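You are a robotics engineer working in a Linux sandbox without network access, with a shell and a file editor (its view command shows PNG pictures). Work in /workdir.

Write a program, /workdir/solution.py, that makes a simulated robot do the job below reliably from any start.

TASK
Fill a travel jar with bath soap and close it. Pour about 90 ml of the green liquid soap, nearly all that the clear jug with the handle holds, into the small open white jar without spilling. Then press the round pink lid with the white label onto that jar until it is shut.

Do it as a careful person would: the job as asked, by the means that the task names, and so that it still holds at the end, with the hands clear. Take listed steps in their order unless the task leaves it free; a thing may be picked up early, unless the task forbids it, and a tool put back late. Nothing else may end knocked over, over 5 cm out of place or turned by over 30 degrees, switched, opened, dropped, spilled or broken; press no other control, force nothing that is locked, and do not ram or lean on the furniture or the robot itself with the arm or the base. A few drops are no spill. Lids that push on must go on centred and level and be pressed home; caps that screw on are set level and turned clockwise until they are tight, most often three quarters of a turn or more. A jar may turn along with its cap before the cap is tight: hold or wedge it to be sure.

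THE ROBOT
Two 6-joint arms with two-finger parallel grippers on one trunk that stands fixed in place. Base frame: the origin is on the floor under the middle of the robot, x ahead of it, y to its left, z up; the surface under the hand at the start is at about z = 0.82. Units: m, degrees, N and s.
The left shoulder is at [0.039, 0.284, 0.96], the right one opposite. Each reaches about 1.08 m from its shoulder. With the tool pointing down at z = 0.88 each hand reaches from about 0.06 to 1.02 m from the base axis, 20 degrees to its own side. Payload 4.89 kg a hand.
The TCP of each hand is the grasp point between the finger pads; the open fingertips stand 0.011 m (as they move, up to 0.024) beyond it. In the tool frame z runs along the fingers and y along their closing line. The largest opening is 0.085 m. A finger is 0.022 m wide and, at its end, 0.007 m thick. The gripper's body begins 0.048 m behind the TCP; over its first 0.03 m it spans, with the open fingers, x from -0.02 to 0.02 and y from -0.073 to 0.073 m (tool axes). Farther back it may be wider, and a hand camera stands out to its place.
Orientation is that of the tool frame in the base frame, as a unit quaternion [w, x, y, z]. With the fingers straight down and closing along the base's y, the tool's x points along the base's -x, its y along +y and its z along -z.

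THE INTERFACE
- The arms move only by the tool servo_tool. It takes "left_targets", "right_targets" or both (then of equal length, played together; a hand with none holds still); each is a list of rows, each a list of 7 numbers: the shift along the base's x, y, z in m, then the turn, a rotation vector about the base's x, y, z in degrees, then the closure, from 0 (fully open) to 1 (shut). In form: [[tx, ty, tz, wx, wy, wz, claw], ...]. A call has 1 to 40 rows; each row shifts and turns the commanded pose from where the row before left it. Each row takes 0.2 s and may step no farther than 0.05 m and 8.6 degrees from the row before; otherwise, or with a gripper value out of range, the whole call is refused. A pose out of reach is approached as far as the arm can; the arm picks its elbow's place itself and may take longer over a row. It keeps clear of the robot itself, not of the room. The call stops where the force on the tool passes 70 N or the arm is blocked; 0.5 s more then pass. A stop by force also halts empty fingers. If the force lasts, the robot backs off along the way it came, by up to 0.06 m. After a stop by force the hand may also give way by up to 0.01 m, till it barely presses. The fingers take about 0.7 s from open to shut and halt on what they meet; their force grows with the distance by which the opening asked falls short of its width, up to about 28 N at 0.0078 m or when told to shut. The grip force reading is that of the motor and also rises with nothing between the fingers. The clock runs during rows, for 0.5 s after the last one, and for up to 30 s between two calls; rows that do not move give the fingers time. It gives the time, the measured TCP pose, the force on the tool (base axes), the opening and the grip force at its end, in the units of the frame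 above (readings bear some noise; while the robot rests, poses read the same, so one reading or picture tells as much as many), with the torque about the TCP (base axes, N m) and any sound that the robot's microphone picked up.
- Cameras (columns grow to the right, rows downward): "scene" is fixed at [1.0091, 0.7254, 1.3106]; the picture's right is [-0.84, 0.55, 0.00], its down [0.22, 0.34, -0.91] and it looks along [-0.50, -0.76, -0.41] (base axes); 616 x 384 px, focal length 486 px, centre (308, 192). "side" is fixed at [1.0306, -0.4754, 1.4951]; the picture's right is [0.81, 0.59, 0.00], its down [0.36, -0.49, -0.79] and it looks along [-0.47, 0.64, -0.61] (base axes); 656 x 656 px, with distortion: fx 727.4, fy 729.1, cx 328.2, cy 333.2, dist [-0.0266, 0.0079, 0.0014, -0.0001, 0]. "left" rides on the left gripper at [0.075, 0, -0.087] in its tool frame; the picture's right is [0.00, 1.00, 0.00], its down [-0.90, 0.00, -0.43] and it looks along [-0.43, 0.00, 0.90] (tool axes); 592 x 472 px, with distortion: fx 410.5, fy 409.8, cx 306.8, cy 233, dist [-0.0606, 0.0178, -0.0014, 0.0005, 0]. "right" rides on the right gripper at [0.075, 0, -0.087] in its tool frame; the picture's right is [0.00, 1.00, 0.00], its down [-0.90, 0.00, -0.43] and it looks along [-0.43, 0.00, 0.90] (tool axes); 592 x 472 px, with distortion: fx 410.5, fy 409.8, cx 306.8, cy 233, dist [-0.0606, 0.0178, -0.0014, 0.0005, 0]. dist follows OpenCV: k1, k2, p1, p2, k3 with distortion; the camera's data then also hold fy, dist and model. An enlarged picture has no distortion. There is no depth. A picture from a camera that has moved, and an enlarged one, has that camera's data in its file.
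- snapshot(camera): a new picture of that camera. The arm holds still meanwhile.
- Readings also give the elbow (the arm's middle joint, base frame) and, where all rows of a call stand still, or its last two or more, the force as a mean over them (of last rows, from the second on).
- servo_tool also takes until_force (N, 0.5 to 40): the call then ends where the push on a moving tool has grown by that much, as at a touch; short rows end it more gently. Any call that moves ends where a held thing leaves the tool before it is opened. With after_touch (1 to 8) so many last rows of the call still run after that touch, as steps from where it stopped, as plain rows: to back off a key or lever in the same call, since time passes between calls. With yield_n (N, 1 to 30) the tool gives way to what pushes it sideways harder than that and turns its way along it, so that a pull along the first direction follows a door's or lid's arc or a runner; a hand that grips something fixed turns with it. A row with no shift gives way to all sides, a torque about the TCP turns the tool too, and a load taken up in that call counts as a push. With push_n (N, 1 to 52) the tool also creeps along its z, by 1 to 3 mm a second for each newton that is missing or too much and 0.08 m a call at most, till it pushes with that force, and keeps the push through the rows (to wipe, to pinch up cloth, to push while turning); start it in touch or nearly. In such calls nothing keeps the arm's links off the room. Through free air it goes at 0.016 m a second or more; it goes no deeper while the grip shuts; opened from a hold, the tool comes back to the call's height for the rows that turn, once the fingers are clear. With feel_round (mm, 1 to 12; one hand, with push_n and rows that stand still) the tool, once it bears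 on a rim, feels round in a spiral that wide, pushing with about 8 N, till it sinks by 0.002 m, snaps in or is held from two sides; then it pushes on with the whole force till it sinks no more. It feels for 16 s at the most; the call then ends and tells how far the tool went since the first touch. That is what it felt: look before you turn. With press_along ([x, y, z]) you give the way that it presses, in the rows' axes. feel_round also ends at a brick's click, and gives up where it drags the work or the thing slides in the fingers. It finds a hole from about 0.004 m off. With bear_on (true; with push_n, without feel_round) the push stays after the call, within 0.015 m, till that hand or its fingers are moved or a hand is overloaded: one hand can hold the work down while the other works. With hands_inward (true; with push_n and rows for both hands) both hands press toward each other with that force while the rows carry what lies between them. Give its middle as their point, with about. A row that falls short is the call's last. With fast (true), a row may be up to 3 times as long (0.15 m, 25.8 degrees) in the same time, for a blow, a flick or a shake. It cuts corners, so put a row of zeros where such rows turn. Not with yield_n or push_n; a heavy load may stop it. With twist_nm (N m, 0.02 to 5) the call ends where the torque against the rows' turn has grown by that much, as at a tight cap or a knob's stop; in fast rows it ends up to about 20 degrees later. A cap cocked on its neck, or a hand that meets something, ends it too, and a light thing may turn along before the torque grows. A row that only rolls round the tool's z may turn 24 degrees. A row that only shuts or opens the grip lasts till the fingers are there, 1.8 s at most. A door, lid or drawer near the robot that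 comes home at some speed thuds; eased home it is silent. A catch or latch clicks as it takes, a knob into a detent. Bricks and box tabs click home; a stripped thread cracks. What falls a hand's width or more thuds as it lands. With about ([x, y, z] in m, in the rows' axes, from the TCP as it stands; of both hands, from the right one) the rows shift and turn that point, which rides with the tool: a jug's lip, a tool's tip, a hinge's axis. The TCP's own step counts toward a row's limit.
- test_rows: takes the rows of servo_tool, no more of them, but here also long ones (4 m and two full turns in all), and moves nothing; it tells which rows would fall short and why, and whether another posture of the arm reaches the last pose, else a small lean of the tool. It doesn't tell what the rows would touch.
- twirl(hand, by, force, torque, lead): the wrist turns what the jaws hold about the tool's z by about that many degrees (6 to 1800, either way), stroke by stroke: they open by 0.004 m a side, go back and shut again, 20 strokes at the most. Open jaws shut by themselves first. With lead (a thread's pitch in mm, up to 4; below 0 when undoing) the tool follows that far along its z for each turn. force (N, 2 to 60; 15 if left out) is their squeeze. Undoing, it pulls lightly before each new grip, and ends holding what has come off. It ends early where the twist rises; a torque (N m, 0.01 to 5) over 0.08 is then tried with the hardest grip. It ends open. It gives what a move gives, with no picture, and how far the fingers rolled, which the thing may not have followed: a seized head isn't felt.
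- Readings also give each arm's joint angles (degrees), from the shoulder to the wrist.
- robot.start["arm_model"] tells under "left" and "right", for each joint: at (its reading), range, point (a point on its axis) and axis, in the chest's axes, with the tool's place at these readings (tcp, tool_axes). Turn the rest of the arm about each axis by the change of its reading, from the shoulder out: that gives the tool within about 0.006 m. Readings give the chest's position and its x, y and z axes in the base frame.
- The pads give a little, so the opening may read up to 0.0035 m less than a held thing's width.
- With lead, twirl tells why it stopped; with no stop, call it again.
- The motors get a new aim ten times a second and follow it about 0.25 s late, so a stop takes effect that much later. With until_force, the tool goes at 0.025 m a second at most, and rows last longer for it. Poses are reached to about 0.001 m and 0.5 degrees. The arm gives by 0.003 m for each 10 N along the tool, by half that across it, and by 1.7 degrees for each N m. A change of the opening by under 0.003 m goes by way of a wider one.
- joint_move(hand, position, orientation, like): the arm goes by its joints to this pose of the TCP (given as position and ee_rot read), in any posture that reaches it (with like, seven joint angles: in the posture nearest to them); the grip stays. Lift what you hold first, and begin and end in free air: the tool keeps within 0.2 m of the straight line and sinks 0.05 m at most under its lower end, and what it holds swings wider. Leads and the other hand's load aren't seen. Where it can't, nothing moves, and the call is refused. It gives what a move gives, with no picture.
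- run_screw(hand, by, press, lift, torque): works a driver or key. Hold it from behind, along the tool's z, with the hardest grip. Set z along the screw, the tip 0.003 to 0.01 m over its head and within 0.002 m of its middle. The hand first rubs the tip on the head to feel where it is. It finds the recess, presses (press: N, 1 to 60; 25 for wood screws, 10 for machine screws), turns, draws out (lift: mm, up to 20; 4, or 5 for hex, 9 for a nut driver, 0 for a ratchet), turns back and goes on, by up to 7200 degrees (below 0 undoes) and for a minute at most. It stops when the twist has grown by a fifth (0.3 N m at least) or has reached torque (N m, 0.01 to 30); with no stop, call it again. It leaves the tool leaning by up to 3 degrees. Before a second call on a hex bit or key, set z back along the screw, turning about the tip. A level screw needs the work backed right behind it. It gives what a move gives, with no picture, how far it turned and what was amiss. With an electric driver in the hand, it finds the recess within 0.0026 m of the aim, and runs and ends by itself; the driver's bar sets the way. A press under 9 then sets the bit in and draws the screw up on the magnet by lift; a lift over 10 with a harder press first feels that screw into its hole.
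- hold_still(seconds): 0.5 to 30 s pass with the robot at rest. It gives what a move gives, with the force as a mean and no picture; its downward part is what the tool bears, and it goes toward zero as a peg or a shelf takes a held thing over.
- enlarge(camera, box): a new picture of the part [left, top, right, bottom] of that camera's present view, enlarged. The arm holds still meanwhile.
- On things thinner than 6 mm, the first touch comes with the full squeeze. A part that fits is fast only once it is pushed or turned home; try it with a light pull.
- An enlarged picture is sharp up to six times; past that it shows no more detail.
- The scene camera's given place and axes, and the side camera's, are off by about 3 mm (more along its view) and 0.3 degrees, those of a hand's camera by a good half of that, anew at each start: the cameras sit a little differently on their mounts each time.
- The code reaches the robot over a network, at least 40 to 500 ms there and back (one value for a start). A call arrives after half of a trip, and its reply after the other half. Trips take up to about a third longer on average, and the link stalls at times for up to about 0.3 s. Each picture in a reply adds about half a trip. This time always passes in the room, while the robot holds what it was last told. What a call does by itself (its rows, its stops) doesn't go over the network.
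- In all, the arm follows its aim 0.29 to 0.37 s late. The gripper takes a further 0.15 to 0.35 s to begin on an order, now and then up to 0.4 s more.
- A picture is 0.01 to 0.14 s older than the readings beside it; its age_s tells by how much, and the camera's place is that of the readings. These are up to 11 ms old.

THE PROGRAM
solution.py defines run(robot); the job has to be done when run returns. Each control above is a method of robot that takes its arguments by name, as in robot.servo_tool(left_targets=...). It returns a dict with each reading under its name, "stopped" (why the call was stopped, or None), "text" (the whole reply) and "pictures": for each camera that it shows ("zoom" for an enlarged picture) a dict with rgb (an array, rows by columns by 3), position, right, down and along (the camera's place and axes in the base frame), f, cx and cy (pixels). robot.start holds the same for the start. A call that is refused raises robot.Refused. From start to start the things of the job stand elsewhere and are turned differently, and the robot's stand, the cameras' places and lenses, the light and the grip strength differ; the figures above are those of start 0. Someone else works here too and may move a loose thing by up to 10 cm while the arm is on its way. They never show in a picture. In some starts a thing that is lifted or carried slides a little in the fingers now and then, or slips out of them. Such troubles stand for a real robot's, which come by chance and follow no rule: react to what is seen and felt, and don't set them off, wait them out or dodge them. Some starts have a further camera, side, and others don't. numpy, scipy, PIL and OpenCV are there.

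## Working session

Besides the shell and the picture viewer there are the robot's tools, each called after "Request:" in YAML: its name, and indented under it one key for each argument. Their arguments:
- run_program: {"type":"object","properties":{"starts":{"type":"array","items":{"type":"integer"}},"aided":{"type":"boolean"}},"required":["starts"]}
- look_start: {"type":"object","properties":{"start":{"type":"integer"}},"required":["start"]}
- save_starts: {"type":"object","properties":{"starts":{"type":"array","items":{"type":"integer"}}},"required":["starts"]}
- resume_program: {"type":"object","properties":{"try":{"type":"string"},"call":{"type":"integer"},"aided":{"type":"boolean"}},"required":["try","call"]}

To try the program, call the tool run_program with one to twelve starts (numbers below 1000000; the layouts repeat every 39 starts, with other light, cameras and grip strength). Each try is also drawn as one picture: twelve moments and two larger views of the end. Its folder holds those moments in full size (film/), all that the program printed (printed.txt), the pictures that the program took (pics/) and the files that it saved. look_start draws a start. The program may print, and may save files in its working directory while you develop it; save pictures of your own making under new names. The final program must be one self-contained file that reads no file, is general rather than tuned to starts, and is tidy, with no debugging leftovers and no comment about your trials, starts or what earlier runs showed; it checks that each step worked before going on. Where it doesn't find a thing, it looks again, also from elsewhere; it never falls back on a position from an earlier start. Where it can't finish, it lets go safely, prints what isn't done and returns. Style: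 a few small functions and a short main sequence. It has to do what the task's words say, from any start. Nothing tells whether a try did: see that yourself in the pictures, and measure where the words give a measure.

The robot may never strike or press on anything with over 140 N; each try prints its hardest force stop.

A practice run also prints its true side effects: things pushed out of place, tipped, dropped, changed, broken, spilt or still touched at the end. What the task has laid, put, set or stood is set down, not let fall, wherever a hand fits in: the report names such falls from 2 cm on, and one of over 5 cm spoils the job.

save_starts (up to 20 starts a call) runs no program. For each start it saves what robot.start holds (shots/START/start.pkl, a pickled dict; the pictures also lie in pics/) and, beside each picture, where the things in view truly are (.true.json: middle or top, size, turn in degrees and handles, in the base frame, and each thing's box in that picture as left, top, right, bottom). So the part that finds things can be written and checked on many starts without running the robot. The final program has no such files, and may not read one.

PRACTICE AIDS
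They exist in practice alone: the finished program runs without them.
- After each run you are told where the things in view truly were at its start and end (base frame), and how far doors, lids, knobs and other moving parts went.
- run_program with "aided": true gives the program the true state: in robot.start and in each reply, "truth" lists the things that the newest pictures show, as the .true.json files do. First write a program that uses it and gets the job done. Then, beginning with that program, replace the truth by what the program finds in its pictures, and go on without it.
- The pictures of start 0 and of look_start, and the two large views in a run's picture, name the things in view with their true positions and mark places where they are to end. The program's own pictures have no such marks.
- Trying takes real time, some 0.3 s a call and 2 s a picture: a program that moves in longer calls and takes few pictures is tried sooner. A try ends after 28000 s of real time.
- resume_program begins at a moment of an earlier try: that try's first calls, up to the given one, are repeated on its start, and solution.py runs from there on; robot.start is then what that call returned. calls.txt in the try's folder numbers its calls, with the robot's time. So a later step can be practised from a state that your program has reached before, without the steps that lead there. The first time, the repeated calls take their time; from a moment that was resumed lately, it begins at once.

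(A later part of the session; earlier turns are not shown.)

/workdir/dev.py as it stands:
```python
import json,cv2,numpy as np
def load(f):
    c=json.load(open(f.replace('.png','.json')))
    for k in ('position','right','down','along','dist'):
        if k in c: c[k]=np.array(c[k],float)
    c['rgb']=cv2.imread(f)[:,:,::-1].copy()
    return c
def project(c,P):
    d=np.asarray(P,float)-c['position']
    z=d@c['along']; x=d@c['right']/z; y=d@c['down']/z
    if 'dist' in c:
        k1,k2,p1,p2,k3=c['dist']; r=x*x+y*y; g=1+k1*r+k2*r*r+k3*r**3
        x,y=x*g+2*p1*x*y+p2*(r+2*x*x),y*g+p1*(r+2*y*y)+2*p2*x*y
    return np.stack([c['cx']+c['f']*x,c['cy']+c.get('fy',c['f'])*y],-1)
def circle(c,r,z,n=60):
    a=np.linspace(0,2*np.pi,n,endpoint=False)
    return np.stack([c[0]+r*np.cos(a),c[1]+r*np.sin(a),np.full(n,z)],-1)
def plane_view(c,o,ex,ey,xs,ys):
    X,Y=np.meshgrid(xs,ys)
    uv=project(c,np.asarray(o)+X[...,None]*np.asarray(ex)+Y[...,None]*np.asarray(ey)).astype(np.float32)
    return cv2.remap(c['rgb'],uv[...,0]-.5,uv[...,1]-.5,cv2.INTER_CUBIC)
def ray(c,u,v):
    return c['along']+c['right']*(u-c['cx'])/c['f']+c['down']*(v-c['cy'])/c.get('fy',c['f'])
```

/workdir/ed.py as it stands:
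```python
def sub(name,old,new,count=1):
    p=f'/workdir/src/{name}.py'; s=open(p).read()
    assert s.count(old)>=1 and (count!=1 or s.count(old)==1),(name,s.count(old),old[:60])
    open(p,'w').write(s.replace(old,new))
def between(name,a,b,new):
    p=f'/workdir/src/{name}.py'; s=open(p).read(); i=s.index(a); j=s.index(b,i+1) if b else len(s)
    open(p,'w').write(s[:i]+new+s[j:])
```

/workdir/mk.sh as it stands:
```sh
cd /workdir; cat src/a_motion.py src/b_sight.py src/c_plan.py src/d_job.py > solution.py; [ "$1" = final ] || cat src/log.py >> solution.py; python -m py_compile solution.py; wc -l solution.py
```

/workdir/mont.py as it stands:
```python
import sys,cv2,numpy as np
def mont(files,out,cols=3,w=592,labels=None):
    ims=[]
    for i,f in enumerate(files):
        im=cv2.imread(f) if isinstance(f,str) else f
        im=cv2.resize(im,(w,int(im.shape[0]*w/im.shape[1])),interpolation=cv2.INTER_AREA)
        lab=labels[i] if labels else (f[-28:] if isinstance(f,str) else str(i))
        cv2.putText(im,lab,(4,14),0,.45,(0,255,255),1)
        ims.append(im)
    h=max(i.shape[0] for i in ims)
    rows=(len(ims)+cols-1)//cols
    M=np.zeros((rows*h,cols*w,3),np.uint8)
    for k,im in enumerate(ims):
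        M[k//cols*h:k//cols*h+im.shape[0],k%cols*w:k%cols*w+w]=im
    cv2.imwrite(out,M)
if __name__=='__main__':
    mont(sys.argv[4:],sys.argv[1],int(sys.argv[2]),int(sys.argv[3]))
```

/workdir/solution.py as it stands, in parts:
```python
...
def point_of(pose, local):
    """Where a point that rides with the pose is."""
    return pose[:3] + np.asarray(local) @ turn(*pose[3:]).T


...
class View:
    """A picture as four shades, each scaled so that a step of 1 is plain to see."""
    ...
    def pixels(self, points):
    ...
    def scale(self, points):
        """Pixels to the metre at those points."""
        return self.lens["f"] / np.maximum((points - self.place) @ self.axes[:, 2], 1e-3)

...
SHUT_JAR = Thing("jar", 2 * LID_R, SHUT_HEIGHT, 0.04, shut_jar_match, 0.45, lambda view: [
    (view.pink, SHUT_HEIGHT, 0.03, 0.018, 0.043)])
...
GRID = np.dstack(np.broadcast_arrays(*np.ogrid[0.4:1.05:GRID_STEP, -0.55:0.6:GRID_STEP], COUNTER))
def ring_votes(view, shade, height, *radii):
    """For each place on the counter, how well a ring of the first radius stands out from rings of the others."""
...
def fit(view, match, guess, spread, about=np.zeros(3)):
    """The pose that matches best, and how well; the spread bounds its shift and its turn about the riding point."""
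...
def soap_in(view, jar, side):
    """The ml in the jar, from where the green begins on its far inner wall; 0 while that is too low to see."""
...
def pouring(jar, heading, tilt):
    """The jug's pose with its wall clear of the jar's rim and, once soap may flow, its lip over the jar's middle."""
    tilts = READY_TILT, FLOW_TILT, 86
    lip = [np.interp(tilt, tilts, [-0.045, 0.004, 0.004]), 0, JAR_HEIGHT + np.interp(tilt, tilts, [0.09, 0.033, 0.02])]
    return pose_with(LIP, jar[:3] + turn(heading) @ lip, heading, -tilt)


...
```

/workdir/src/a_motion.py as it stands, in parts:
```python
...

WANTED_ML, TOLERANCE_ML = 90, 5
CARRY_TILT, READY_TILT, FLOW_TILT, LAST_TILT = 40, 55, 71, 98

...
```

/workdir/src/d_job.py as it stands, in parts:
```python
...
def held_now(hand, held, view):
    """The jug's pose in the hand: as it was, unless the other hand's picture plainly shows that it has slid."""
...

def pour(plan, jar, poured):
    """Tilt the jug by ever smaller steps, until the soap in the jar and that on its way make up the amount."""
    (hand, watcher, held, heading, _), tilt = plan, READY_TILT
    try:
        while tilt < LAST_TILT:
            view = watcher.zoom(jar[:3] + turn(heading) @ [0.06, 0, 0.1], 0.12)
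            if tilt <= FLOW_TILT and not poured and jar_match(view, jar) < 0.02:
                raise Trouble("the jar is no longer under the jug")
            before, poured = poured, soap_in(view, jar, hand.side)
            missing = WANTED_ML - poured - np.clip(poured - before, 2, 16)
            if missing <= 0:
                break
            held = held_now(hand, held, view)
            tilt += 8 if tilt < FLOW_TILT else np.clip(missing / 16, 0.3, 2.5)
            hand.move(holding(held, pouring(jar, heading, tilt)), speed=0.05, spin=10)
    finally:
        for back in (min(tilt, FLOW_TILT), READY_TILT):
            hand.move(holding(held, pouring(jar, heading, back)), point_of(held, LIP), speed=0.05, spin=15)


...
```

View /workdir/runs/021_start30/film.png

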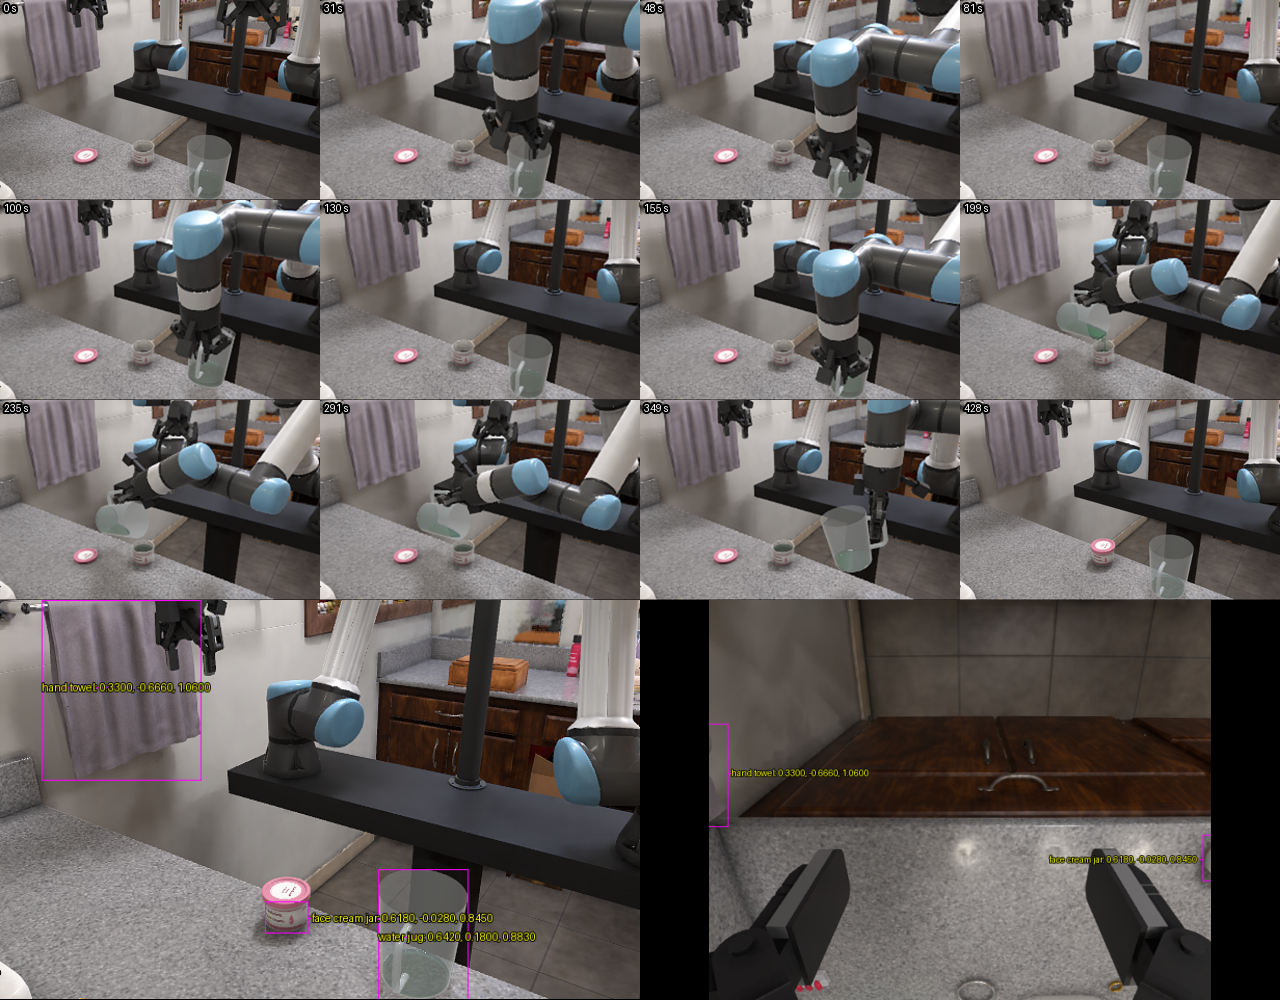

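```bash
cd /workdir && cat > lv.py <<'E'
import numpy as np,glob,sys,json
from dev import load
import solution as S
def levels(run):
    F=sorted(glob.glob(run+'/pics/*_zoom.png')); P=[load(f) for f in F]
    import collections
    key=[tuple(np.round(p['position'],2)) for p in P]
    pos=np.array([p['position'] for p in P]); n=[(np.linalg.norm(pos-q,axis=1)<0.003).sum() for q in pos]; c=pos[np.argmax(n)]
    I=[i for i in range(len(P)) if np.linalg.norm(pos[i]-c)<0.003]
    p=P[I[0]]; v=S.View(p); h,w=p['rgb'].shape[:2]
    d=p['along']+p['right']*(w/2-p['cx'])/p['f']+p['down']*(h/2-p['cy'])/p['f']; q=p['position']+d*(0.869-p['position'][2])/d[2]
    jar,ql=S.fit(v,S.jar_match,np.array([*q[:2],.82,0,0]),[.006,.006,0,0,0])
    side=1 if S.View(P[I[2]]).pixels(jar[:3])[0]>P[I[2]]['rgb'].shape[1]/2 else -1
    side=-side
    return jar,side,[(F[i][-12:-9],P[i]['f']>1.5*P[I[2]]['f'],S.soap_in(S.View(P[i]),jar,side)) for i in I[1:]]
if __name__=='__main__':
  for run in sorted(glob.glob(f'runs/{sys.argv[1]}_*')):
    jar,side,L=levels(run)
    print(run[5:],side,' '.join(f'[{l:.0f}]' if z else f'{l:.0f}' for n,z,l in L))
E
python lv.py 021; sed -n 84,106p runs/021_start30/calls.txt | cut -c1-140
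```

```text
021_start27 -1 [0] 0 0 0 0 0 0 29 56 68 74 76 79 77 [91]
021_start28 -1 [0] 0 0 0 0 0 0 35 58 69 75 78 80 84 [91]
021_start29 1 [0] 0 0 0 0 0 0 27 54 68 75 79 80 74 [91]
021_start30 -1 [0] 0 0 0 0 0 0 34 63 76 [84] 83 83 82 82 82 81 82 82 82 82 81 81 81 82 81 81 81 81 81 81 80 80 81 81 81 80 80 81 80 80 80 80 80 80 79 79 79 77 73 76 14 15 0 15 15 16 17 [91]
021_start31 -1 [0] 0 0 0 0 0 0 22 42 57 66 74 79 [87]
021_start32 -1 [0] 0 0 0 0 0 0 0 33 51 63 71 77 0 0 0 0 0 0 0 0 0 0 0 0 0 0 0 0 0 0 0 82 87 [99]
021_start33 -1 [0] 0 0 0 0 0 0 24 51 66 75 79 81 82 84 [93]
021_start34 -1 [0] 0 0 0 0 0 0 0 37 43 64 72 74 74 77 [92]
021_start35 -1 [0] 0 0 0 0 0 0 33 54 69 75 79 82 81 [92]
021_start36 -1 [0] 0 0 0 0 0 0 25 50 66 77 79 81 84 85 82 [94]
021_start37 -1 [0] 0 0 0 0 0 0 22 44 65 73 77 80 82 86 [91]
021_start38 -1 [0] 0 0 0 0 0 0 27 53 67 76 76 79 79 [91]
84 187.3 s servo_tool
85 187.6 s enlarge
86 190.1 s servo_tool
87 190.4 s enlarge
88 193.1 s servo_tool
89 193.4 s enlarge
90 195.9 s servo_tool
91 196.2 s enlarge
92 198.8 s servo_tool
93 199.1 s enlarge
94 201.7 s servo_tool
95 202.1 s enlarge
96 204.4 s servo_tool
97 204.8 s enlarge
98 207.2 s servo_tool
99 209.5 s servo_tool
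100 209.9 s enlarge
101 210.4 s enlarge
102 213.2 s servo_tool
103 213.6 s enlarge
104 216.5 s servo_tool
105 216.9 s enlarge
106 219.2 s servo_tool
```

```bash
cd /workdir && sed -i '/^    side=-side/d' lv.py && python lv.py 021; cd runs; python ../mont.py ../pics/m.png 4 320 021_start30/pics/{120,122,126,230}_zoom.png 021_start31/pics/{060,062,064,068}_zoom.png 021_start32/pics/{058,061,084,111}_zoom.png
```

```text
021_start27 1 [0] 0 0 0 0 0 0 38 62 72 78 81 84 87 [91]
021_start28 1 [0] 0 0 0 0 0 0 40 61 73 78 81 85 87 [91]
021_start29 -1 [0] 0 0 0 0 0 0 37 59 71 79 83 86 89 [91]
021_start30 1 [0] 0 0 0 0 0 0 38 64 79 [83] 83 82 82 82 82 82 82 83 82 83 82 83 82 83 83 83 83 82 83 82 83 83 83 82 82 83 82 83 83 83 83 83 83 82 83 83 83 82 83 82 83 83 84 85 87 88 89 [91]
021_start31 1 [0] 0 0 0 0 0 0 30 48 62 70 78 84 [85]
021_start32 1 [0] 0 0 0 0 0 0 17 39 56 68 77 81 85 85 85 85 85 85 85 85 85 85 85 85 86 85 86 85 86 85 85 85 92 [98]
021_start33 1 [0] 0 0 0 0 0 0 34 57 71 79 83 86 88 90 [93]
021_start34 1 [0] 0 0 0 0 0 0 23 43 61 70 77 82 86 89 [92]
021_start35 1 [0] 0 0 0 0 0 0 37 58 71 78 82 85 89 [91]
021_start36 1 [0] 0 0 0 0 0 0 27 52 69 78 82 83 86 87 91 [93]
021_start37 1 [0] 0 0 0 0 0 0 28 50 68 77 81 84 87 90 [91]
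021_start38 1 [0] 0 0 0 0 0 0 34 58 72 80 83 86 88 [91]
```

View /workdir/pics/m.png

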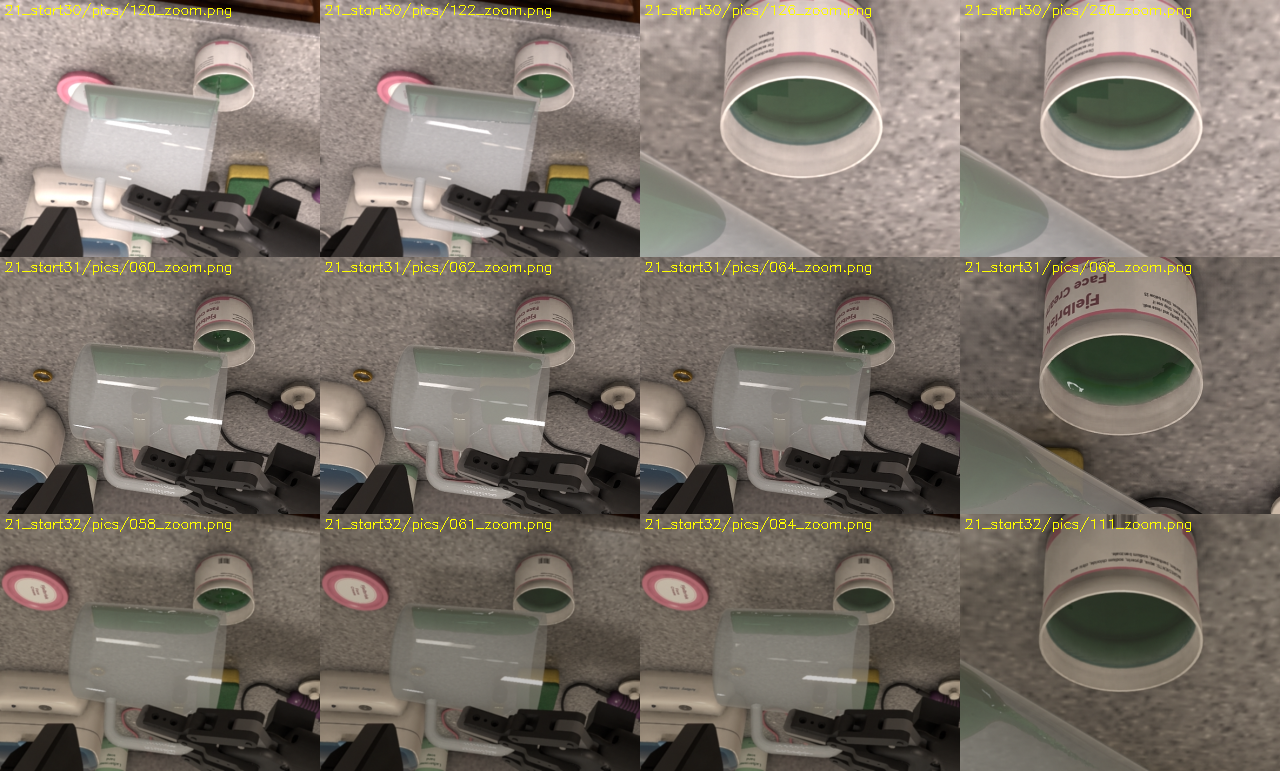

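```bash
cd /workdir && cat > t22.py <<'E'
import numpy as np,sys,lv
from dev import load
import solution as S
for s in sys.argv[1:]:
    run=f'runs/021_start{s}'; jar,side,L=lv.levels(run); print(run,jar.round(3))
    for n,z,l in L[2:]:
        if z: break
        v=S.View(load(f'{run}/pics/{n}_zoom.png'))
        g=S.pouring(jar,180+side*90,80)
        p,q=S.fit(v,S.jug_match,g,[0,.015,.025,0,12],S.LIP)
        print(n,f'{l:.0f} tilt {-p[4]:.1f} lip',((S.point_of(p,S.LIP)-jar[:3])*1e3).round(1),f'q={q:.2f}')
E
python t22.py 32 30 31
```

```text
runs/021_start32 [0.64  0.077 0.82  0.    0.   ]
035 0 tilt 81.2 lip [ 0.  10.9 88.5] q=0.25
038 0 tilt 71.0 lip [ 0.  -2.8 81.5] q=0.55
040 0 tilt 74.1 lip [ 0.  -4.2 77.2] q=0.53
042 0 tilt 75.7 lip [ 0.  -2.4 78.5] q=0.54
045 0 tilt 78.7 lip [ 0.  -3.9 74.5] q=0.56
047 17 tilt 81.3 lip [ 0.  -3.5 71.6] q=0.54
049 39 tilt 83.8 lip [ 0.  -3.7 69.8] q=0.58
052 56 tilt 86.0 lip [ 0.  -2.9 68.6] q=0.56
054 68 tilt 86.9 lip [ 0.  -3.8 67.9] q=0.54
056 77 tilt 88.0 lip [ 0.  -3.9 66.9] q=0.53
058 81 tilt 88.1 lip [ 0.  -4.  67.2] q=0.53
061 85 tilt 88.2 lip [ 0.  -3.6 68.5] q=0.53
063 85 tilt 89.0 lip [ 0.  -5.  67.1] q=0.54
065 85 tilt 88.7 lip [ 0.  -3.9 68. ] q=0.54
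068 85 tilt 89.6 lip [ 0.  -4.4 66.3] q=0.55
070 85 tilt 89.6 lip [ 0.  -4.1 68.3] q=0.52
072 85 tilt 89.8 lip [ 0.  -3.7 66.9] q=0.54
075 85 tilt 90.0 lip [ 0.  -3.2 67.7] q=0.54
077 85 tilt 90.3 lip [ 0.  -4.8 66.7] q=0.54
079 85 tilt 90.9 lip [ 0.  -3.7 68.9] q=0.54
082 85 tilt 91.3 lip [ 0.  -3.1 66.5] q=0.53
084 85 tilt 91.3 lip [ 0.  -4.6 67.5] q=0.54
086 85 tilt 91.3 lip [ 0.  -3.5 67.5] q=0.54
089 86 tilt 91.9 lip [ 0.  -3.3 68.5] q=0.53
091 85 tilt 92.0 lip [ 0.  -4.3 67.3] q=0.55
093 86 tilt 92.0 lip [ 0.  -3.6 68.3] q=0.54
096 85 tilt 92.0 lip [ 0.  -4.  68.6] q=0.53
098 86 tilt 92.0 lip [ 0.  -2.8 69.2] q=0.54
100 85 tilt 92.0 lip [ 0.  -2.1 69.8] q=0.48
103 85 tilt 92.0 lip [ 0.  -3.1 70.2] q=0.49
105 85 tilt 92.0 lip [ 0.  -0.8 70.9] q=0.47
107 92 tilt 92.0 lip [ 0.  -0.3 70.2] q=0.48
runs/021_start30 [ 0.618 -0.026  0.82   0.     0.   ]
106 0 tilt 90.8 lip [ 0.   4.1 87.1] q=0.26
109 0 tilt 71.0 lip [ 0.  -1.6 83.3] q=0.54
111 0 tilt 74.1 lip [ 0.  -0.7 79.8] q=0.55
113 0 tilt 75.5 lip [ 0.   0.2 79. ] q=0.53
115 0 tilt 77.5 lip [ 0.   1.9 77.9] q=0.54
118 38 tilt 79.9 lip [ 0.   3.2 76.4] q=0.51
120 64 tilt 83.3 lip [ 0.  -6.5 70.9] q=0.49
122 79 tilt 82.7 lip [ 0.  -4.5 72.1] q=0.50
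runs/021_start31 [0.789 0.09  0.82  0.    0.   ]
041 0 tilt 75.8 lip [ 0.   8.6 95.8] q=0.20
043 0 tilt 71.8 lip [ 0.  -1.6 80.1] q=0.52
046 0 tilt 73.7 lip [ 0.  -1.5 78.7] q=0.49
048 0 tilt 76.0 lip [ 0.   0.1 76.4] q=0.53
050 0 tilt 78.8 lip [ 0.  -0.3 74.9] q=0.55
053 30 tilt 81.2 lip [ 0.  -0.7 71.9] q=0.51
055 48 tilt 83.9 lip [ 0.  -0.2 70. ] q=0.48
057 62 tilt 84.8 lip [ 0.   0.3 69.1] q=0.48
060 70 tilt 86.5 lip [ 0.  -2.5 67.4] q=0.46
062 78 tilt 87.0 lip [ 0.  -0.9 68.5] q=0.46
064 84 tilt 87.1 lip [ 0.  -0.1 68. ] q=0.46
```

```bash
cd /workdir && cat > e2.py <<'E'
from ed import *
sub('a_motion','WANTED_ML, TOLERANCE_ML = 90, 5\n','''# The amount, what still runs in while the jug is tilted back, and how much may be missing in the end.
WANTED_ML, AFTERFLOW_ML, TOLERANCE_ML = 90, 4, 6
''')
sub('d_job','''            missing = WANTED_ML - poured - np.clip(poured - before, 2, 16)
            if missing <= 0:
                break
            held = held_now(hand, held, view)
            tilt += 8 if tilt < FLOW_TILT else np.clip(missing / 16, 0.3, 2.5)
''','''            if poured > WANTED_ML - AFTERFLOW_ML:
                break
            held = held_now(hand, held, view)
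            tilt += 8 if tilt < FLOW_TILT else tilt_step(poured, poured - before)
''')
sub('d_job','''def pour(plan''','''def tilt_step(poured, gained):
    """How much farther to tilt the jug: less as the jar fills, but enough to keep the stream going."""
    return np.clip((WANTED_ML - poured - min(gained, 16)) / 16, 0.5 if gained > 2 else 1.2, 2.5)


def pour(plan''')
E
python e2.py && sh mk.sh final && python chk.py | tail -3; cp -r src old/src_022
```

```text
800 solution.py
unused methods []
unused methods []
86 functions; longest [(24, 'fill_jar'), (18, 'shut_jar'), (17, 'pour'), (15, 'turn_lid_over'), (14, 'take_jug')]
```

Request:
run_program:
  starts: [32,30,43,45,54,55,61,63,65,46,41,62]

```text
start 32: the program ran to its end; ended at 146 s after 91 calls; force stops 0; side effects: none; picture: runs/022_start32/film.png
truly, at the start (base frame, m): water jug middle [0.644, 0.285, 0.883], turned 41.0 degrees; face cream jar middle [0.64, 0.077, 0.845], turned 162.0 degrees; lid middle [0.7, -0.13, 0.825], turned 0.0 degrees
truly, at the end (base frame, m): water jug middle [0.646, 0.285, 0.883], turned 40.0 degrees; face cream jar middle [0.639, 0.076, 0.845], turned 162.0 degrees; hand towel middle [0.33, -0.616, 1.06], its own corners [[0.519, -0.605, 0.871], [0.143, -0.611, 0.874], [0.145, -0.635, 0.902], [0.504, -0.632, 0.905]], 5% lying open
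truly, parts that move: hair dryer switch slides from 0 (shut) to 12 (open) mm: -0 at the start, -0 to -0 on the way, -0 at the end; curling iron clamp turns from 0 (shut) to 18 (open) degrees: -0 at the start, -0 to -0 on the way, -0 at the end; makeup drawer slides from 0 (shut) to 370 (open) mm: 0 at the start, 0 to 0 on the way, 0 at the end; jewelry cleaner start key slides from 0 (shut) to 2 (open) mm: -0 at the start, -0 to -0 on the way, -0 at the end; jewelry cleaner lid turns from 0 (shut) to 105 (open) degrees: -0 at the start, -0 to -0 on the way, -0 at the end; hair drawer slides from 0 (shut) to 370 (open) mm: 0 at the start, 0 to 0 on the way, 0 at the end; curling iron switch slides from 0 (shut) to 12 (open) mm: 0 at the start, 0 to 0 on the way, 0 at the end
The jar holds about 93 ml.
The jar is filled and shut.

start 30: the program ran to its end; ended at 193 s after 90 calls; force stops 0; side effects: none; picture: runs/022_start30/film.png
truly, at the start (base frame, m): water jug middle [0.646, 0.176, 0.883], turned -83.0 degrees; face cream jar middle [0.618, -0.027, 0.845], turned 103.0 degrees; lid middle [0.7, -0.18, 0.825], turned 0.0 degrees
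truly, at the end (base frame, m): water jug middle [0.646, 0.177, 0.883], turned -83.0 degrees; face cream jar middle [0.619, -0.026, 0.845], turned 104.0 degrees; hand towel middle [0.33, -0.666, 1.06], its own corners [[0.519, -0.655, 0.871], [0.143, -0.661, 0.874], [0.145, -0.685, 0.902], [0.504, -0.682, 0.905]], 5% lying open
truly, parts that move: hair dryer switch slides from 0 (shut) to 12 (open) mm: -0 at the start, -0 to -0 on the way, -0 at the end; curling iron clamp turns from 0 (shut) to 18 (open) degrees: -0 at the start, -0 to -0 on the way, -0 at the end; makeup drawer slides from 0 (shut) to 370 (open) mm: 0 at the start, 0 to 0 on the way, 0 at the end; jewelry cleaner start key slides from 0 (shut) to 2 (open) mm: -0 at the start, -0 to -0 on the way, -0 at the end; jewelry cleaner lid turns from 0 (shut) to 105 (open) degrees: -0 at the start, -0 to -0 on the way, -0 at the end; hair drawer slides from 0 (shut) to 370 (open) mm: 0 at the start, 0 to 0 on the way, 0 at the end; curling iron switch slides from 0 (shut) to 12 (open) mm: 0 at the start, 0 to 0 on the way, 0 at the end
The jar holds about 91 ml.
The jar is filled and shut.

start 43: the program ran to its end; ended at 171 s after 89 calls; force stops 0; side effects: none; picture: runs/022_start43/film.png
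truly, at the start (base frame, m): water jug middle [0.662, 0.27, 0.883], turned 89.0 degrees; face cream jar middle [0.774, -0.025, 0.845], turned 138.0 degrees; lid middle [0.7, -0.18, 0.825], turned 0.0 degrees
truly, at the end (base frame, m): water jug middle [0.663, 0.27, 0.883], turned 89.0 degrees; face cream jar middle [0.774, -0.025, 0.845], turned 138.0 degrees; hand towel middle [0.33, -0.666, 1.06], its own corners [[0.519, -0.655, 0.871], [0.143, -0.661, 0.874], [0.145, -0.685, 0.902], [0.504, -0.682, 0.905]], 5% lying open
truly, parts that move: hair dryer switch slides from 0 (shut) to 12 (open) mm: -0 at the start, -0 to -0 on the way, -0 at the end; makeup drawer slides from 0 (shut) to 370 (open) mm: 0 at the start, 0 to 0 on the way, 0 at the end; curling iron clamp turns from 0 (shut) to 18 (open) degrees: -0 at the start, -0 to -0 on the way, -0 at the end; jewelry cleaner start key slides from 0 (shut) to 2 (open) mm: -0 at the start, -0 to -0 on the way, -0 at the end; jewelry cleaner lid turns from 0 (shut) to 105 (open) degrees: -0 at the start, -0 to -0 on the way, -0 at the end; curling iron switch slides from 0 (shut) to 12 (open) mm: 0 at the start, 0 to 0 on the way, 0 at the end; hair drawer slides from 0 (shut) to 370 (open) mm: 0 at the start, 0 to 0 on the way, 0 at the end
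The jar holds about 91 ml.
The jar is filled and shut.

start 45: the program ran to its end; ended at 145 s after 92 calls; force stops 0; side effects: none; picture: runs/022_start45/film.png
truly, at the start (base frame, m): water jug middle [0.658, 0.247, 0.883], turned 125.0 degrees; face cream jar middle [0.642, 0.062, 0.845], turned 155.0 degrees; lid middle [0.7, -0.18, 0.825], turned 0.0 degrees
truly, at the end (base frame, m): water jug middle [0.66, 0.246, 0.883], turned 125.0 degrees; face cream jar middle [0.642, 0.062, 0.845], turned 155.0 degrees; hand towel middle [0.33, -0.666, 1.06], its own corners [[0.519, -0.655, 0.871], [0.143, -0.661, 0.874], [0.145, -0.685, 0.902], [0.504, -0.682, 0.905]], 5% lying open
truly, parts that move: hair dryer switch slides from 0 (shut) to 12 (open) mm: -0 at the start, -0 to -0 on the way, -0 at the end; makeup drawer slides from 0 (shut) to 370 (open) mm: 0 at the start, 0 to 0 on the way, 0 at the end; curling iron clamp turns from 0 (shut) to 18 (open) degrees: -0 at the start, -0 to -0 on the way, -0 at the end; jewelry cleaner start key slides from 0 (shut) to 2 (open) mm: -0 at the start, -0 to -0 on the way, -0 at the end; jewelry cleaner lid turns from 0 (shut) to 105 (open) degrees: -0 at the start, -0 to -0 on the way, -0 at the end; hair drawer slides from 0 (shut) to 370 (open) mm: 0 at the start, 0 to 0 on the way, 0 at the end; curling iron switch slides from 0 (shut) to 12 (open) mm: 0 at the start, 0 to 0 on the way, 0 at the end
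The jar holds about 93 ml.
The jar is filled and shut.

start 54: the program ran to its end; ended at 167 s after 91 calls; force stops 0; side effects: none; picture: runs/022_start54/film.png
truly, at the start (base frame, m): water jug middle [0.634, 0.077, 0.883], turned -102.0 degrees; face cream jar middle [0.798, 0.079, 0.845], turned -106.0 degrees; lid middle [0.7, -0.18, 0.825], turned 0.0 degrees
truly, at the end (base frame, m): water jug middle [0.63, 0.077, 0.883], turned -102.0 degrees; face cream jar middle [0.798, 0.079, 0.845], turned -106.0 degrees; hand towel middle [0.33, -0.666, 1.06], its own corners [[0.519, -0.655, 0.871], [0.143, -0.661, 0.874], [0.145, -0.685, 0.902], [0.504, -0.682, 0.905]], 5% lying open
truly, parts that move: hair dryer switch slides from 0 (shut) to 12 (open) mm: -0 at the start, -0 to -0 on the way, -0 at the end; curling iron clamp turns from 0 (shut) to 18 (open) degrees: -0 at the start, -0 to -0 on the way, -0 at the end; jewelry cleaner start key slides from 0 (shut) to 2 (open) mm: -0 at the start, -0 to -0 on the way, -0 at the end; jewelry cleaner lid turns from 0 (shut) to 105 (open) degrees: -0 at the start, -0 to -0 on the way, -0 at the end; hair drawer slides from 0 (shut) to 370 (open) mm: 0 at the start, 0 to 0 on the way, 0 at the end; curling iron switch slides from 0 (shut) to 12 (open) mm: 0 at the start, 0 to 0 on the way, 0 at the end
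The jar holds about 91 ml.
The jar is filled and shut.

start 55: the program ran to its end; ended at 201 s after 94 calls; force stops 0; side effects: none; picture: runs/022_start55/film.png
truly, at the start (base frame, m): water jug middle [0.683, 0.118, 0.883], turned 21.0 degrees; face cream jar middle [0.802, 0.043, 0.845], turned -178.0 degrees; sink stopper middle [0.92, 0.215, 0.835], turned 0.0 degrees
truly, at the end (base frame, m): water jug middle [0.682, 0.117, 0.883], turned 20.0 degrees; face cream jar middle [0.802, 0.044, 0.845], turned -178.0 degrees; hand towel middle [0.38, -0.666, 1.06], its own corners [[0.569, -0.655, 0.871], [0.193, -0.661, 0.874], [0.195, -0.685, 0.902], [0.554, -0.682, 0.905]], 5% lying open
truly, parts that move: hair dryer switch slides from 0 (shut) to 12 (open) mm: -0 at the start, -0 to -0 on the way, -0 at the end; curling iron clamp turns from 0 (shut) to 18 (open) degrees: -0 at the start, -0 to -0 on the way, -0 at the end; makeup drawer slides from 0 (shut) to 370 (open) mm: 0 at the start, 0 to 0 on the way, 0 at the end; jewelry cleaner start key slides from 0 (shut) to 2 (open) mm: -0 at the start, -0 to -0 on the way, -0 at the end; jewelry cleaner lid turns from 0 (shut) to 105 (open) degrees: -0 at the start, -0 to -0 on the way, -0 at the end; curling iron switch slides from 0 (shut) to 12 (open) mm: 0 at the start, 0 to 0 on the way, 0 at the end; hair drawer slides from 0 (shut) to 370 (open) mm: 0 at the start, 0 to 0 on the way, 0 at the end
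The jar holds about 89 ml.
The jar is filled and shut.

start 61: the program ran to its end; ended at 148 s after 89 calls; force stops 0; side effects: none; picture: runs/022_start61/film.png
truly, at the start (base frame, m): water jug middle [0.641, 0.171, 0.883], turned 86.0 degrees; face cream jar middle [0.555, 0.018, 0.845], turned -12.0 degrees; lid middle [0.65, -0.18, 0.825], turned 0.0 degrees; powder brush middle [0.84, 0.5, 0.89], turned 0.0 degrees; jewelry cleaner start key middle [0.89, -0.208, 0.87], slid to -0.0 (shut 0.0, open 0.002); sink stopper middle [0.82, 0.215, 0.835], turned 0.0 degrees; gold ring middle [0.84, -0.13, 0.823], turned 0.0 degrees; hair dryer switch middle [0.883, 0.252, 0.865], slid to -0.0 (shut 0.0, open 0.012); hair dryer middle [0.863, 0.312, 0.859], turned 150.0 degrees; silver bangle middle [0.85, -0.37, 0.824], turned 0.0 degrees; jewelry cleaner lid middle [0.979, -0.221, 0.926], turned to -0.0 degrees (shut 0.0, open 105.0)
truly, at the end (base frame, m): water jug middle [0.644, 0.168, 0.883], turned 86.0 degrees; face cream jar middle [0.555, 0.017, 0.845], turned -12.0 degrees; hand towel middle [0.28, -0.666, 1.06], its own corners [[0.469, -0.655, 0.871], [0.093, -0.661, 0.874], [0.095, -0.685, 0.902], [0.454, -0.682, 0.905]], 5% lying open
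truly, parts that move: jewelry cleaner start key slides from 0 (shut) to 2 (open) mm: -0 at the start, -0 to -0 on the way, -0 at the end; hair dryer switch slides from 0 (shut) to 12 (open) mm: -0 at the start, -0 to -0 on the way, -0 at the end; jewelry cleaner lid turns from 0 (shut) to 105 (open) degrees: -0 at the start, -0 to -0 on the way, -0 at the end; curling iron clamp turns from 0 (shut) to 18 (open) degrees: -0 at the start, -0 to -0 on the way, -0 at the end; makeup drawer slides from 0 (shut) to 370 (open) mm: 0 at the start, 0 to 0 on the way, 0 at the end; hair drawer slides from 0 (shut) to 370 (open) mm: 0 at the start, 0 to 0 on the way, 0 at the end; curling iron switch slides from 0 (shut) to 12 (open) mm: 0 at the start, 0 to 0 on the way, 0 at the end
The jar holds about 89 ml.
The jar is filled and shut.

start 63: the program ran to its end; ended at 163 s after 87 calls; force stops 0; side effects: none; picture: runs/022_start63/film.png
truly, at the start (base frame, m): water jug middle [0.648, 0.324, 0.883], turned 44.0 degrees; face cream jar middle [0.795, -0.077, 0.845], turned 176.0 degrees; lid middle [0.7, -0.18, 0.825], turned 0.0 degrees
truly, at the end (base frame, m): water jug middle [0.648, 0.322, 0.883], turned 43.0 degrees; face cream jar middle [0.794, -0.077, 0.845], turned 176.0 degrees; hand towel middle [0.33, -0.666, 1.06], its own corners [[0.519, -0.655, 0.871], [0.143, -0.661, 0.874], [0.145, -0.685, 0.902], [0.504, -0.682, 0.905]], 5% lying open
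truly, parts that move: hair dryer switch slides from 0 (shut) to 12 (open) mm: -0 at the start, -0 to -0 on the way, -0 at the end; makeup drawer slides from 0 (shut) to 370 (open) mm: 0 at the start, 0 to 0 on the way, 0 at the end; jewelry cleaner start key slides from 0 (shut) to 2 (open) mm: -0 at the start, -0 to -0 on the way, -0 at the end; jewelry cleaner lid turns from 0 (shut) to 105 (open) degrees: -0 at the start, -0 to -0 on the way, -0 at the end; curling iron clamp turns from 0 (shut) to 18 (open) degrees: -0 at the start, -0 to -0 on the way, -0 at the end; curling iron switch slides from 0 (shut) to 12 (open) mm: 0 at the start, 0 to 0 on the way, 0 at the end; hair drawer slides from 0 (shut) to 370 (open) mm: 0 at the start, 0 to 0 on the way, 0 at the end
The jar holds about 91 ml.
The jar is filled and shut.

start 65: the program ran to its end; ended at 256 s after 119 calls; force stops 0; side effects: none; picture: runs/022_start65/film.png
truly, at the start (base frame, m): water jug middle [0.589, 0.157, 0.883], turned -70.0 degrees; face cream jar middle [0.733, 0.106, 0.845], turned -112.0 degrees; lid middle [0.65, -0.13, 0.825], turned 0.0 degrees; sink stopper middle [0.82, 0.265, 0.835], turned 0.0 degrees; hair dryer switch middle [0.883, 0.302, 0.865], slid to -0.0 (shut 0.0, open 0.012)
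truly, at the end (base frame, m): water jug middle [0.587, 0.158, 0.883], turned -71.0 degrees; face cream jar middle [0.733, 0.106, 0.845], turned -111.0 degrees; hand towel middle [0.28, -0.616, 1.06], its own corners [[0.469, -0.605, 0.871], [0.093, -0.611, 0.874], [0.095, -0.635, 0.902], [0.454, -0.632, 0.905]], 5% lying open
truly, parts that move: hair dryer switch slides from 0 (shut) to 12 (open) mm: -0 at the start, -0 to -0 on the way, -0 at the end; jewelry cleaner start key slides from 0 (shut) to 2 (open) mm: -0 at the start, -0 to -0 on the way, -0 at the end; curling iron clamp turns from 0 (shut) to 18 (open) degrees: -0 at the start, -0 to -0 on the way, -0 at the end; makeup drawer slides from 0 (shut) to 370 (open) mm: 0 at the start, 0 to 0 on the way, 0 at the end; jewelry cleaner lid turns from 0 (shut) to 105 (open) degrees: -0 at the start, -0 to -0 on the way, -0 at the end; curling iron switch slides from 0 (shut) to 12 (open) mm: 0 at the start, 0 to 0 on the way, 0 at the end; hair drawer slides from 0 (shut) to 370 (open) mm: 0 at the start, 0 to 0 on the way, 0 at the end
Trying again, as the jug has slipped in the fingers.
The jar holds about 92 ml.
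The jar is filled and shut.

start 46: the program ran to its end; ended at 335 s after 186 calls; force stops 0; side effects: none; picture: runs/022_start46/film.png
truly, at the start (base frame, m): water jug middle [0.713, 0.378, 0.883], turned 67.0 degrees; face cream jar middle [0.77, 0.177, 0.845], turned -61.0 degrees; lid middle [0.75, -0.18, 0.825], turned 0.0 degrees
truly, at the end (base frame, m): water jug middle [0.712, 0.373, 0.883], turned 67.0 degrees; face cream jar middle [0.771, 0.177, 0.845], turned -61.0 degrees; hand towel middle [0.38, -0.666, 1.06], its own corners [[0.569, -0.655, 0.871], [0.193, -0.661, 0.874], [0.195, -0.685, 0.902], [0.554, -0.682, 0.905]], 5% lying open
truly, parts that move: hair dryer switch slides from 0 (shut) to 12 (open) mm: -0 at the start, -0 to -0 on the way, -0 at the end; makeup drawer slides from 0 (shut) to 370 (open) mm: 0 at the start, 0 to 0 on the way, 0 at the end; curling iron clamp turns from 0 (shut) to 18 (open) degrees: -0 at the start, -0 to -0 on the way, -0 at the end; jewelry cleaner start key slides from 0 (shut) to 2 (open) mm: -0 at the start, -0 to -0 on the way, -0 at the end; curling iron switch slides from 0 (shut) to 12 (open) mm: 0 at the start, 0 to 0 on the way, 0 at the end; jewelry cleaner lid turns from 0 (shut) to 105 (open) degrees: -0 at the start, -0 to -0 on the way, -0 at the end; hair drawer slides from 0 (shut) to 370 (open) mm: 0 at the start, 0 to 0 on the way, 0 at the end
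Trying again, as the jug has slipped in the fingers.
Trying again, as the jug has slipped in the fingers.
The jar holds about 89 ml.
Trying again, as the right hand was held up: stopped in row 7 (right hand): the held thing left the tool; the commanded pose is now the measured one.
Trying again, as the left hand was held up: stopped in row 10 (left hand): the held thing left the tool; the commanded pose is now the measured one.
The jar is filled and shut.

start 41: the program ran to its end; ended at 156 s after 84 calls; force stops 0; side effects: none; picture: runs/022_start41/film.png
truly, at the start (base frame, m): water jug middle [0.69, -0.001, 0.883], turned 75.0 degrees; face cream jar middle [0.888, -0.263, 0.845], turned -89.0 degrees; hand towel middle [0.38, -0.666, 1.06], its own corners [[0.569, -0.655, 0.871], [0.193, -0.661, 0.874], [0.195, -0.685, 0.902], [0.554, -0.682, 0.905]], 5% lying open; lid middle [0.75, -0.18, 0.825], turned 0.0 degrees
truly, at the end (base frame, m): water jug middle [0.691, -0.001, 0.883], turned 75.0 degrees; face cream jar middle [0.888, -0.263, 0.845], turned -89.0 degrees; hand towel middle [0.38, -0.666, 1.06], its own corners [[0.569, -0.655, 0.871], [0.193, -0.661, 0.874], [0.195, -0.685, 0.902], [0.554, -0.682, 0.905]], 5% lying open
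truly, parts that move: jewelry cleaner start key slides from 0 (shut) to 2 (open) mm: -0 at the start, -0 to -0 on the way, -0 at the end; curling iron clamp turns from 0 (shut) to 18 (open) degrees: -0 at the start, -0 to -0 on the way, -0 at the end; jewelry cleaner lid turns from 0 (shut) to 105 (open) degrees: -0 at the start, -0 to -0 on the way, -0 at the end; hair dryer switch slides from 0 (shut) to 12 (open) mm: -0 at the start, -0 to -0 on the way, -0 at the end; hair drawer slides from 0 (shut) to 370 (open) mm: 0 at the start, 0 to 0 on the way, 0 at the end; nail lamp timer key slides from 0 (shut) to 2 (open) mm: -0 at the start, -0 to -0 on the way, -0 at the end; nail lamp tray slides from 0 (shut) to 105 (open) mm: 0 at the start, 0 to 0 on the way, 0 at the end; curling iron switch slides from 0 (shut) to 12 (open) mm: 0 at the start, 0 to 0 on the way, 0 at the end
The jar holds about 92 ml.
The jar is filled and shut.

start 62: the program ran to its end; ended at 180 s after 97 calls; force stops 0; side effects: none; picture: runs/022_start62/film.png
truly, at the start (base frame, m): water jug middle [0.72, 0.24, 0.883], turned 0.0 degrees; face cream jar middle [0.6, 0.168, 0.845], turned 154.0 degrees; lid middle [0.65, -0.13, 0.825], turned 0.0 degrees; jewelry cleaner start key middle [0.89, -0.158, 0.87], slid to -0.0 (shut 0.0, open 0.002); powder brush middle [0.84, 0.55, 0.89], turned 0.0 degrees; sink stopper middle [0.82, 0.265, 0.835], turned 0.0 degrees; gold ring middle [0.84, -0.08, 0.823], turned 0.0 degrees; hair dryer switch middle [0.883, 0.302, 0.865], slid to -0.0 (shut 0.0, open 0.012); silver bangle middle [0.85, -0.32, 0.824], turned 0.0 degrees; hair dryer middle [0.863, 0.362, 0.859], turned 150.0 degrees; jewelry cleaner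 lid middle [0.979, -0.171, 0.926], turned to -0.0 degrees (shut 0.0, open 105.0); jewelry cleaner middle [0.961, -0.17, 0.87], turned -90.0 degrees
truly, at the end (base frame, m): water jug middle [0.72, 0.238, 0.883], turned 0.0 degrees; face cream jar middle [0.602, 0.169, 0.845], turned 156.0 degrees; hand towel middle [0.28, -0.616, 1.06], its own corners [[0.469, -0.605, 0.871], [0.093, -0.611, 0.874], [0.095, -0.635, 0.902], [0.454, -0.632, 0.905]], 5% lying open; lid middle [0.602, 0.169, 0.868], turned -120.0 degrees
truly, parts that move: jewelry cleaner start key slides from 0 (shut) to 2 (open) mm: -0 at the start, -0 to -0 on the way, -0 at the end; hair dryer switch slides from 0 (shut) to 12 (open) mm: -0 at the start, -0 to -0 on the way, -0 at the end; jewelry cleaner lid turns from 0 (shut) to 105 (open) degrees: -0 at the start, -0 to -0 on the way, -0 at the end; curling iron clamp turns from 0 (shut) to 18 (open) degrees: -0 at the start, -0 to -0 on the way, -0 at the end; curling iron switch slides from 0 (shut) to 12 (open) mm: 0 at the start, 0 to 0 on the way, 0 at the end; makeup drawer slides from 0 (shut) to 370 (open) mm: 0 at the start, 0 to 0 on the way, 0 at the end; hair drawer slides from 0 (shut) to 370 (open) mm: 0 at the start, 0 to 0 on the way, 0 at the end
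The jar holds about 90 ml.
The jar is filled and shut.
```

```bash
cd /workdir && python lv.py 022; ls runs/022_start46/film; cat > en.py <<'E'
import numpy as np,glob,sys,cv2,lv
from dev import load
from mont import mont
import solution as S
ims=[];lab=[]
for r in sys.argv[1:]:
  for run in sorted(glob.glob(f'runs/{r}_*')):
    f=sorted(glob.glob(run+'/pics/*t.png'))[-1]; v=S.View(load(f))
    votes=np.min([S.ring_votes(v,*ring) for ring in S.SHUT_JAR.rings(v)],0); p=S.GRID.reshape(-1,3)[votes.argmax()]
    sc=load(run+'/pics/000_scene.png'); sv=S.View(sc)
    im=cv2.imread(sorted(glob.glob(run+'/film/*.png'))[-1]); k=im.shape[1]/sc['rgb'].shape[1]
    u,w=sv.pixels(p+[0,0,.03])*k; h=int(sv.scale(p)*.06*k)
    ims.append(cv2.resize(cv2.getRectSubPix(im,(2*h,2*h),(float(u),float(w))),(200,200),interpolation=cv2.INTER_CUBIC)); lab.append(run[5:])
mont(ims,'pics/m.png',6,200,lab)
E
python en.py 021 022
```

```text
022_start30 1 [0] 0 0 0 0 0 0 37 59 74 79 83 87 [91]
022_start32 1 [0] 0 0 0 0 0 0 21 40 56 69 77 82 86 88 [93]
022_start41 -1 [0] 0 0 0 0 0 0 0 59 73 78 83 88 [92]
022_start43 1 [0] 0 0 0 0 0 0 42 61 72 78 82 87 [91]
022_start45 1 [0] 0 0 0 0 0 0 21 43 65 72 78 82 86 87 [93]
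022_start46 1 [0] 0 0 0 0 0 0 35 58 72 82 88 [89]
022_start54 1 [0] 0 0 0 0 0 0 27 42 59 70 78 83 86 [91]
022_start55 1 [0] 0 0 0 0 0 0 37 56 67 75 81 84 88 [90]
022_start61 1 [0] 0 0 0 0 0 0 29 47 60 71 79 84 86 [89]
022_start62 1 [0] 0 0 0 0 0 0 21 42 57 68 77 82 86 89 [90]
022_start63 1 [0] 0 0 0 0 0 0 36 60 73 78 83 87 [91]
022_start65 1 [0] 0 0 0 0 0 0 25 45 62 71 78 84 86 89 [92]
00_0s.png
01_24s.png
02_49s.png
03_71s.png
04_90s.png
05_107s.png
06_139s.png
07_165s.png
08_197s.png
09_235s.png
10_290s.png
11_335s.png
```

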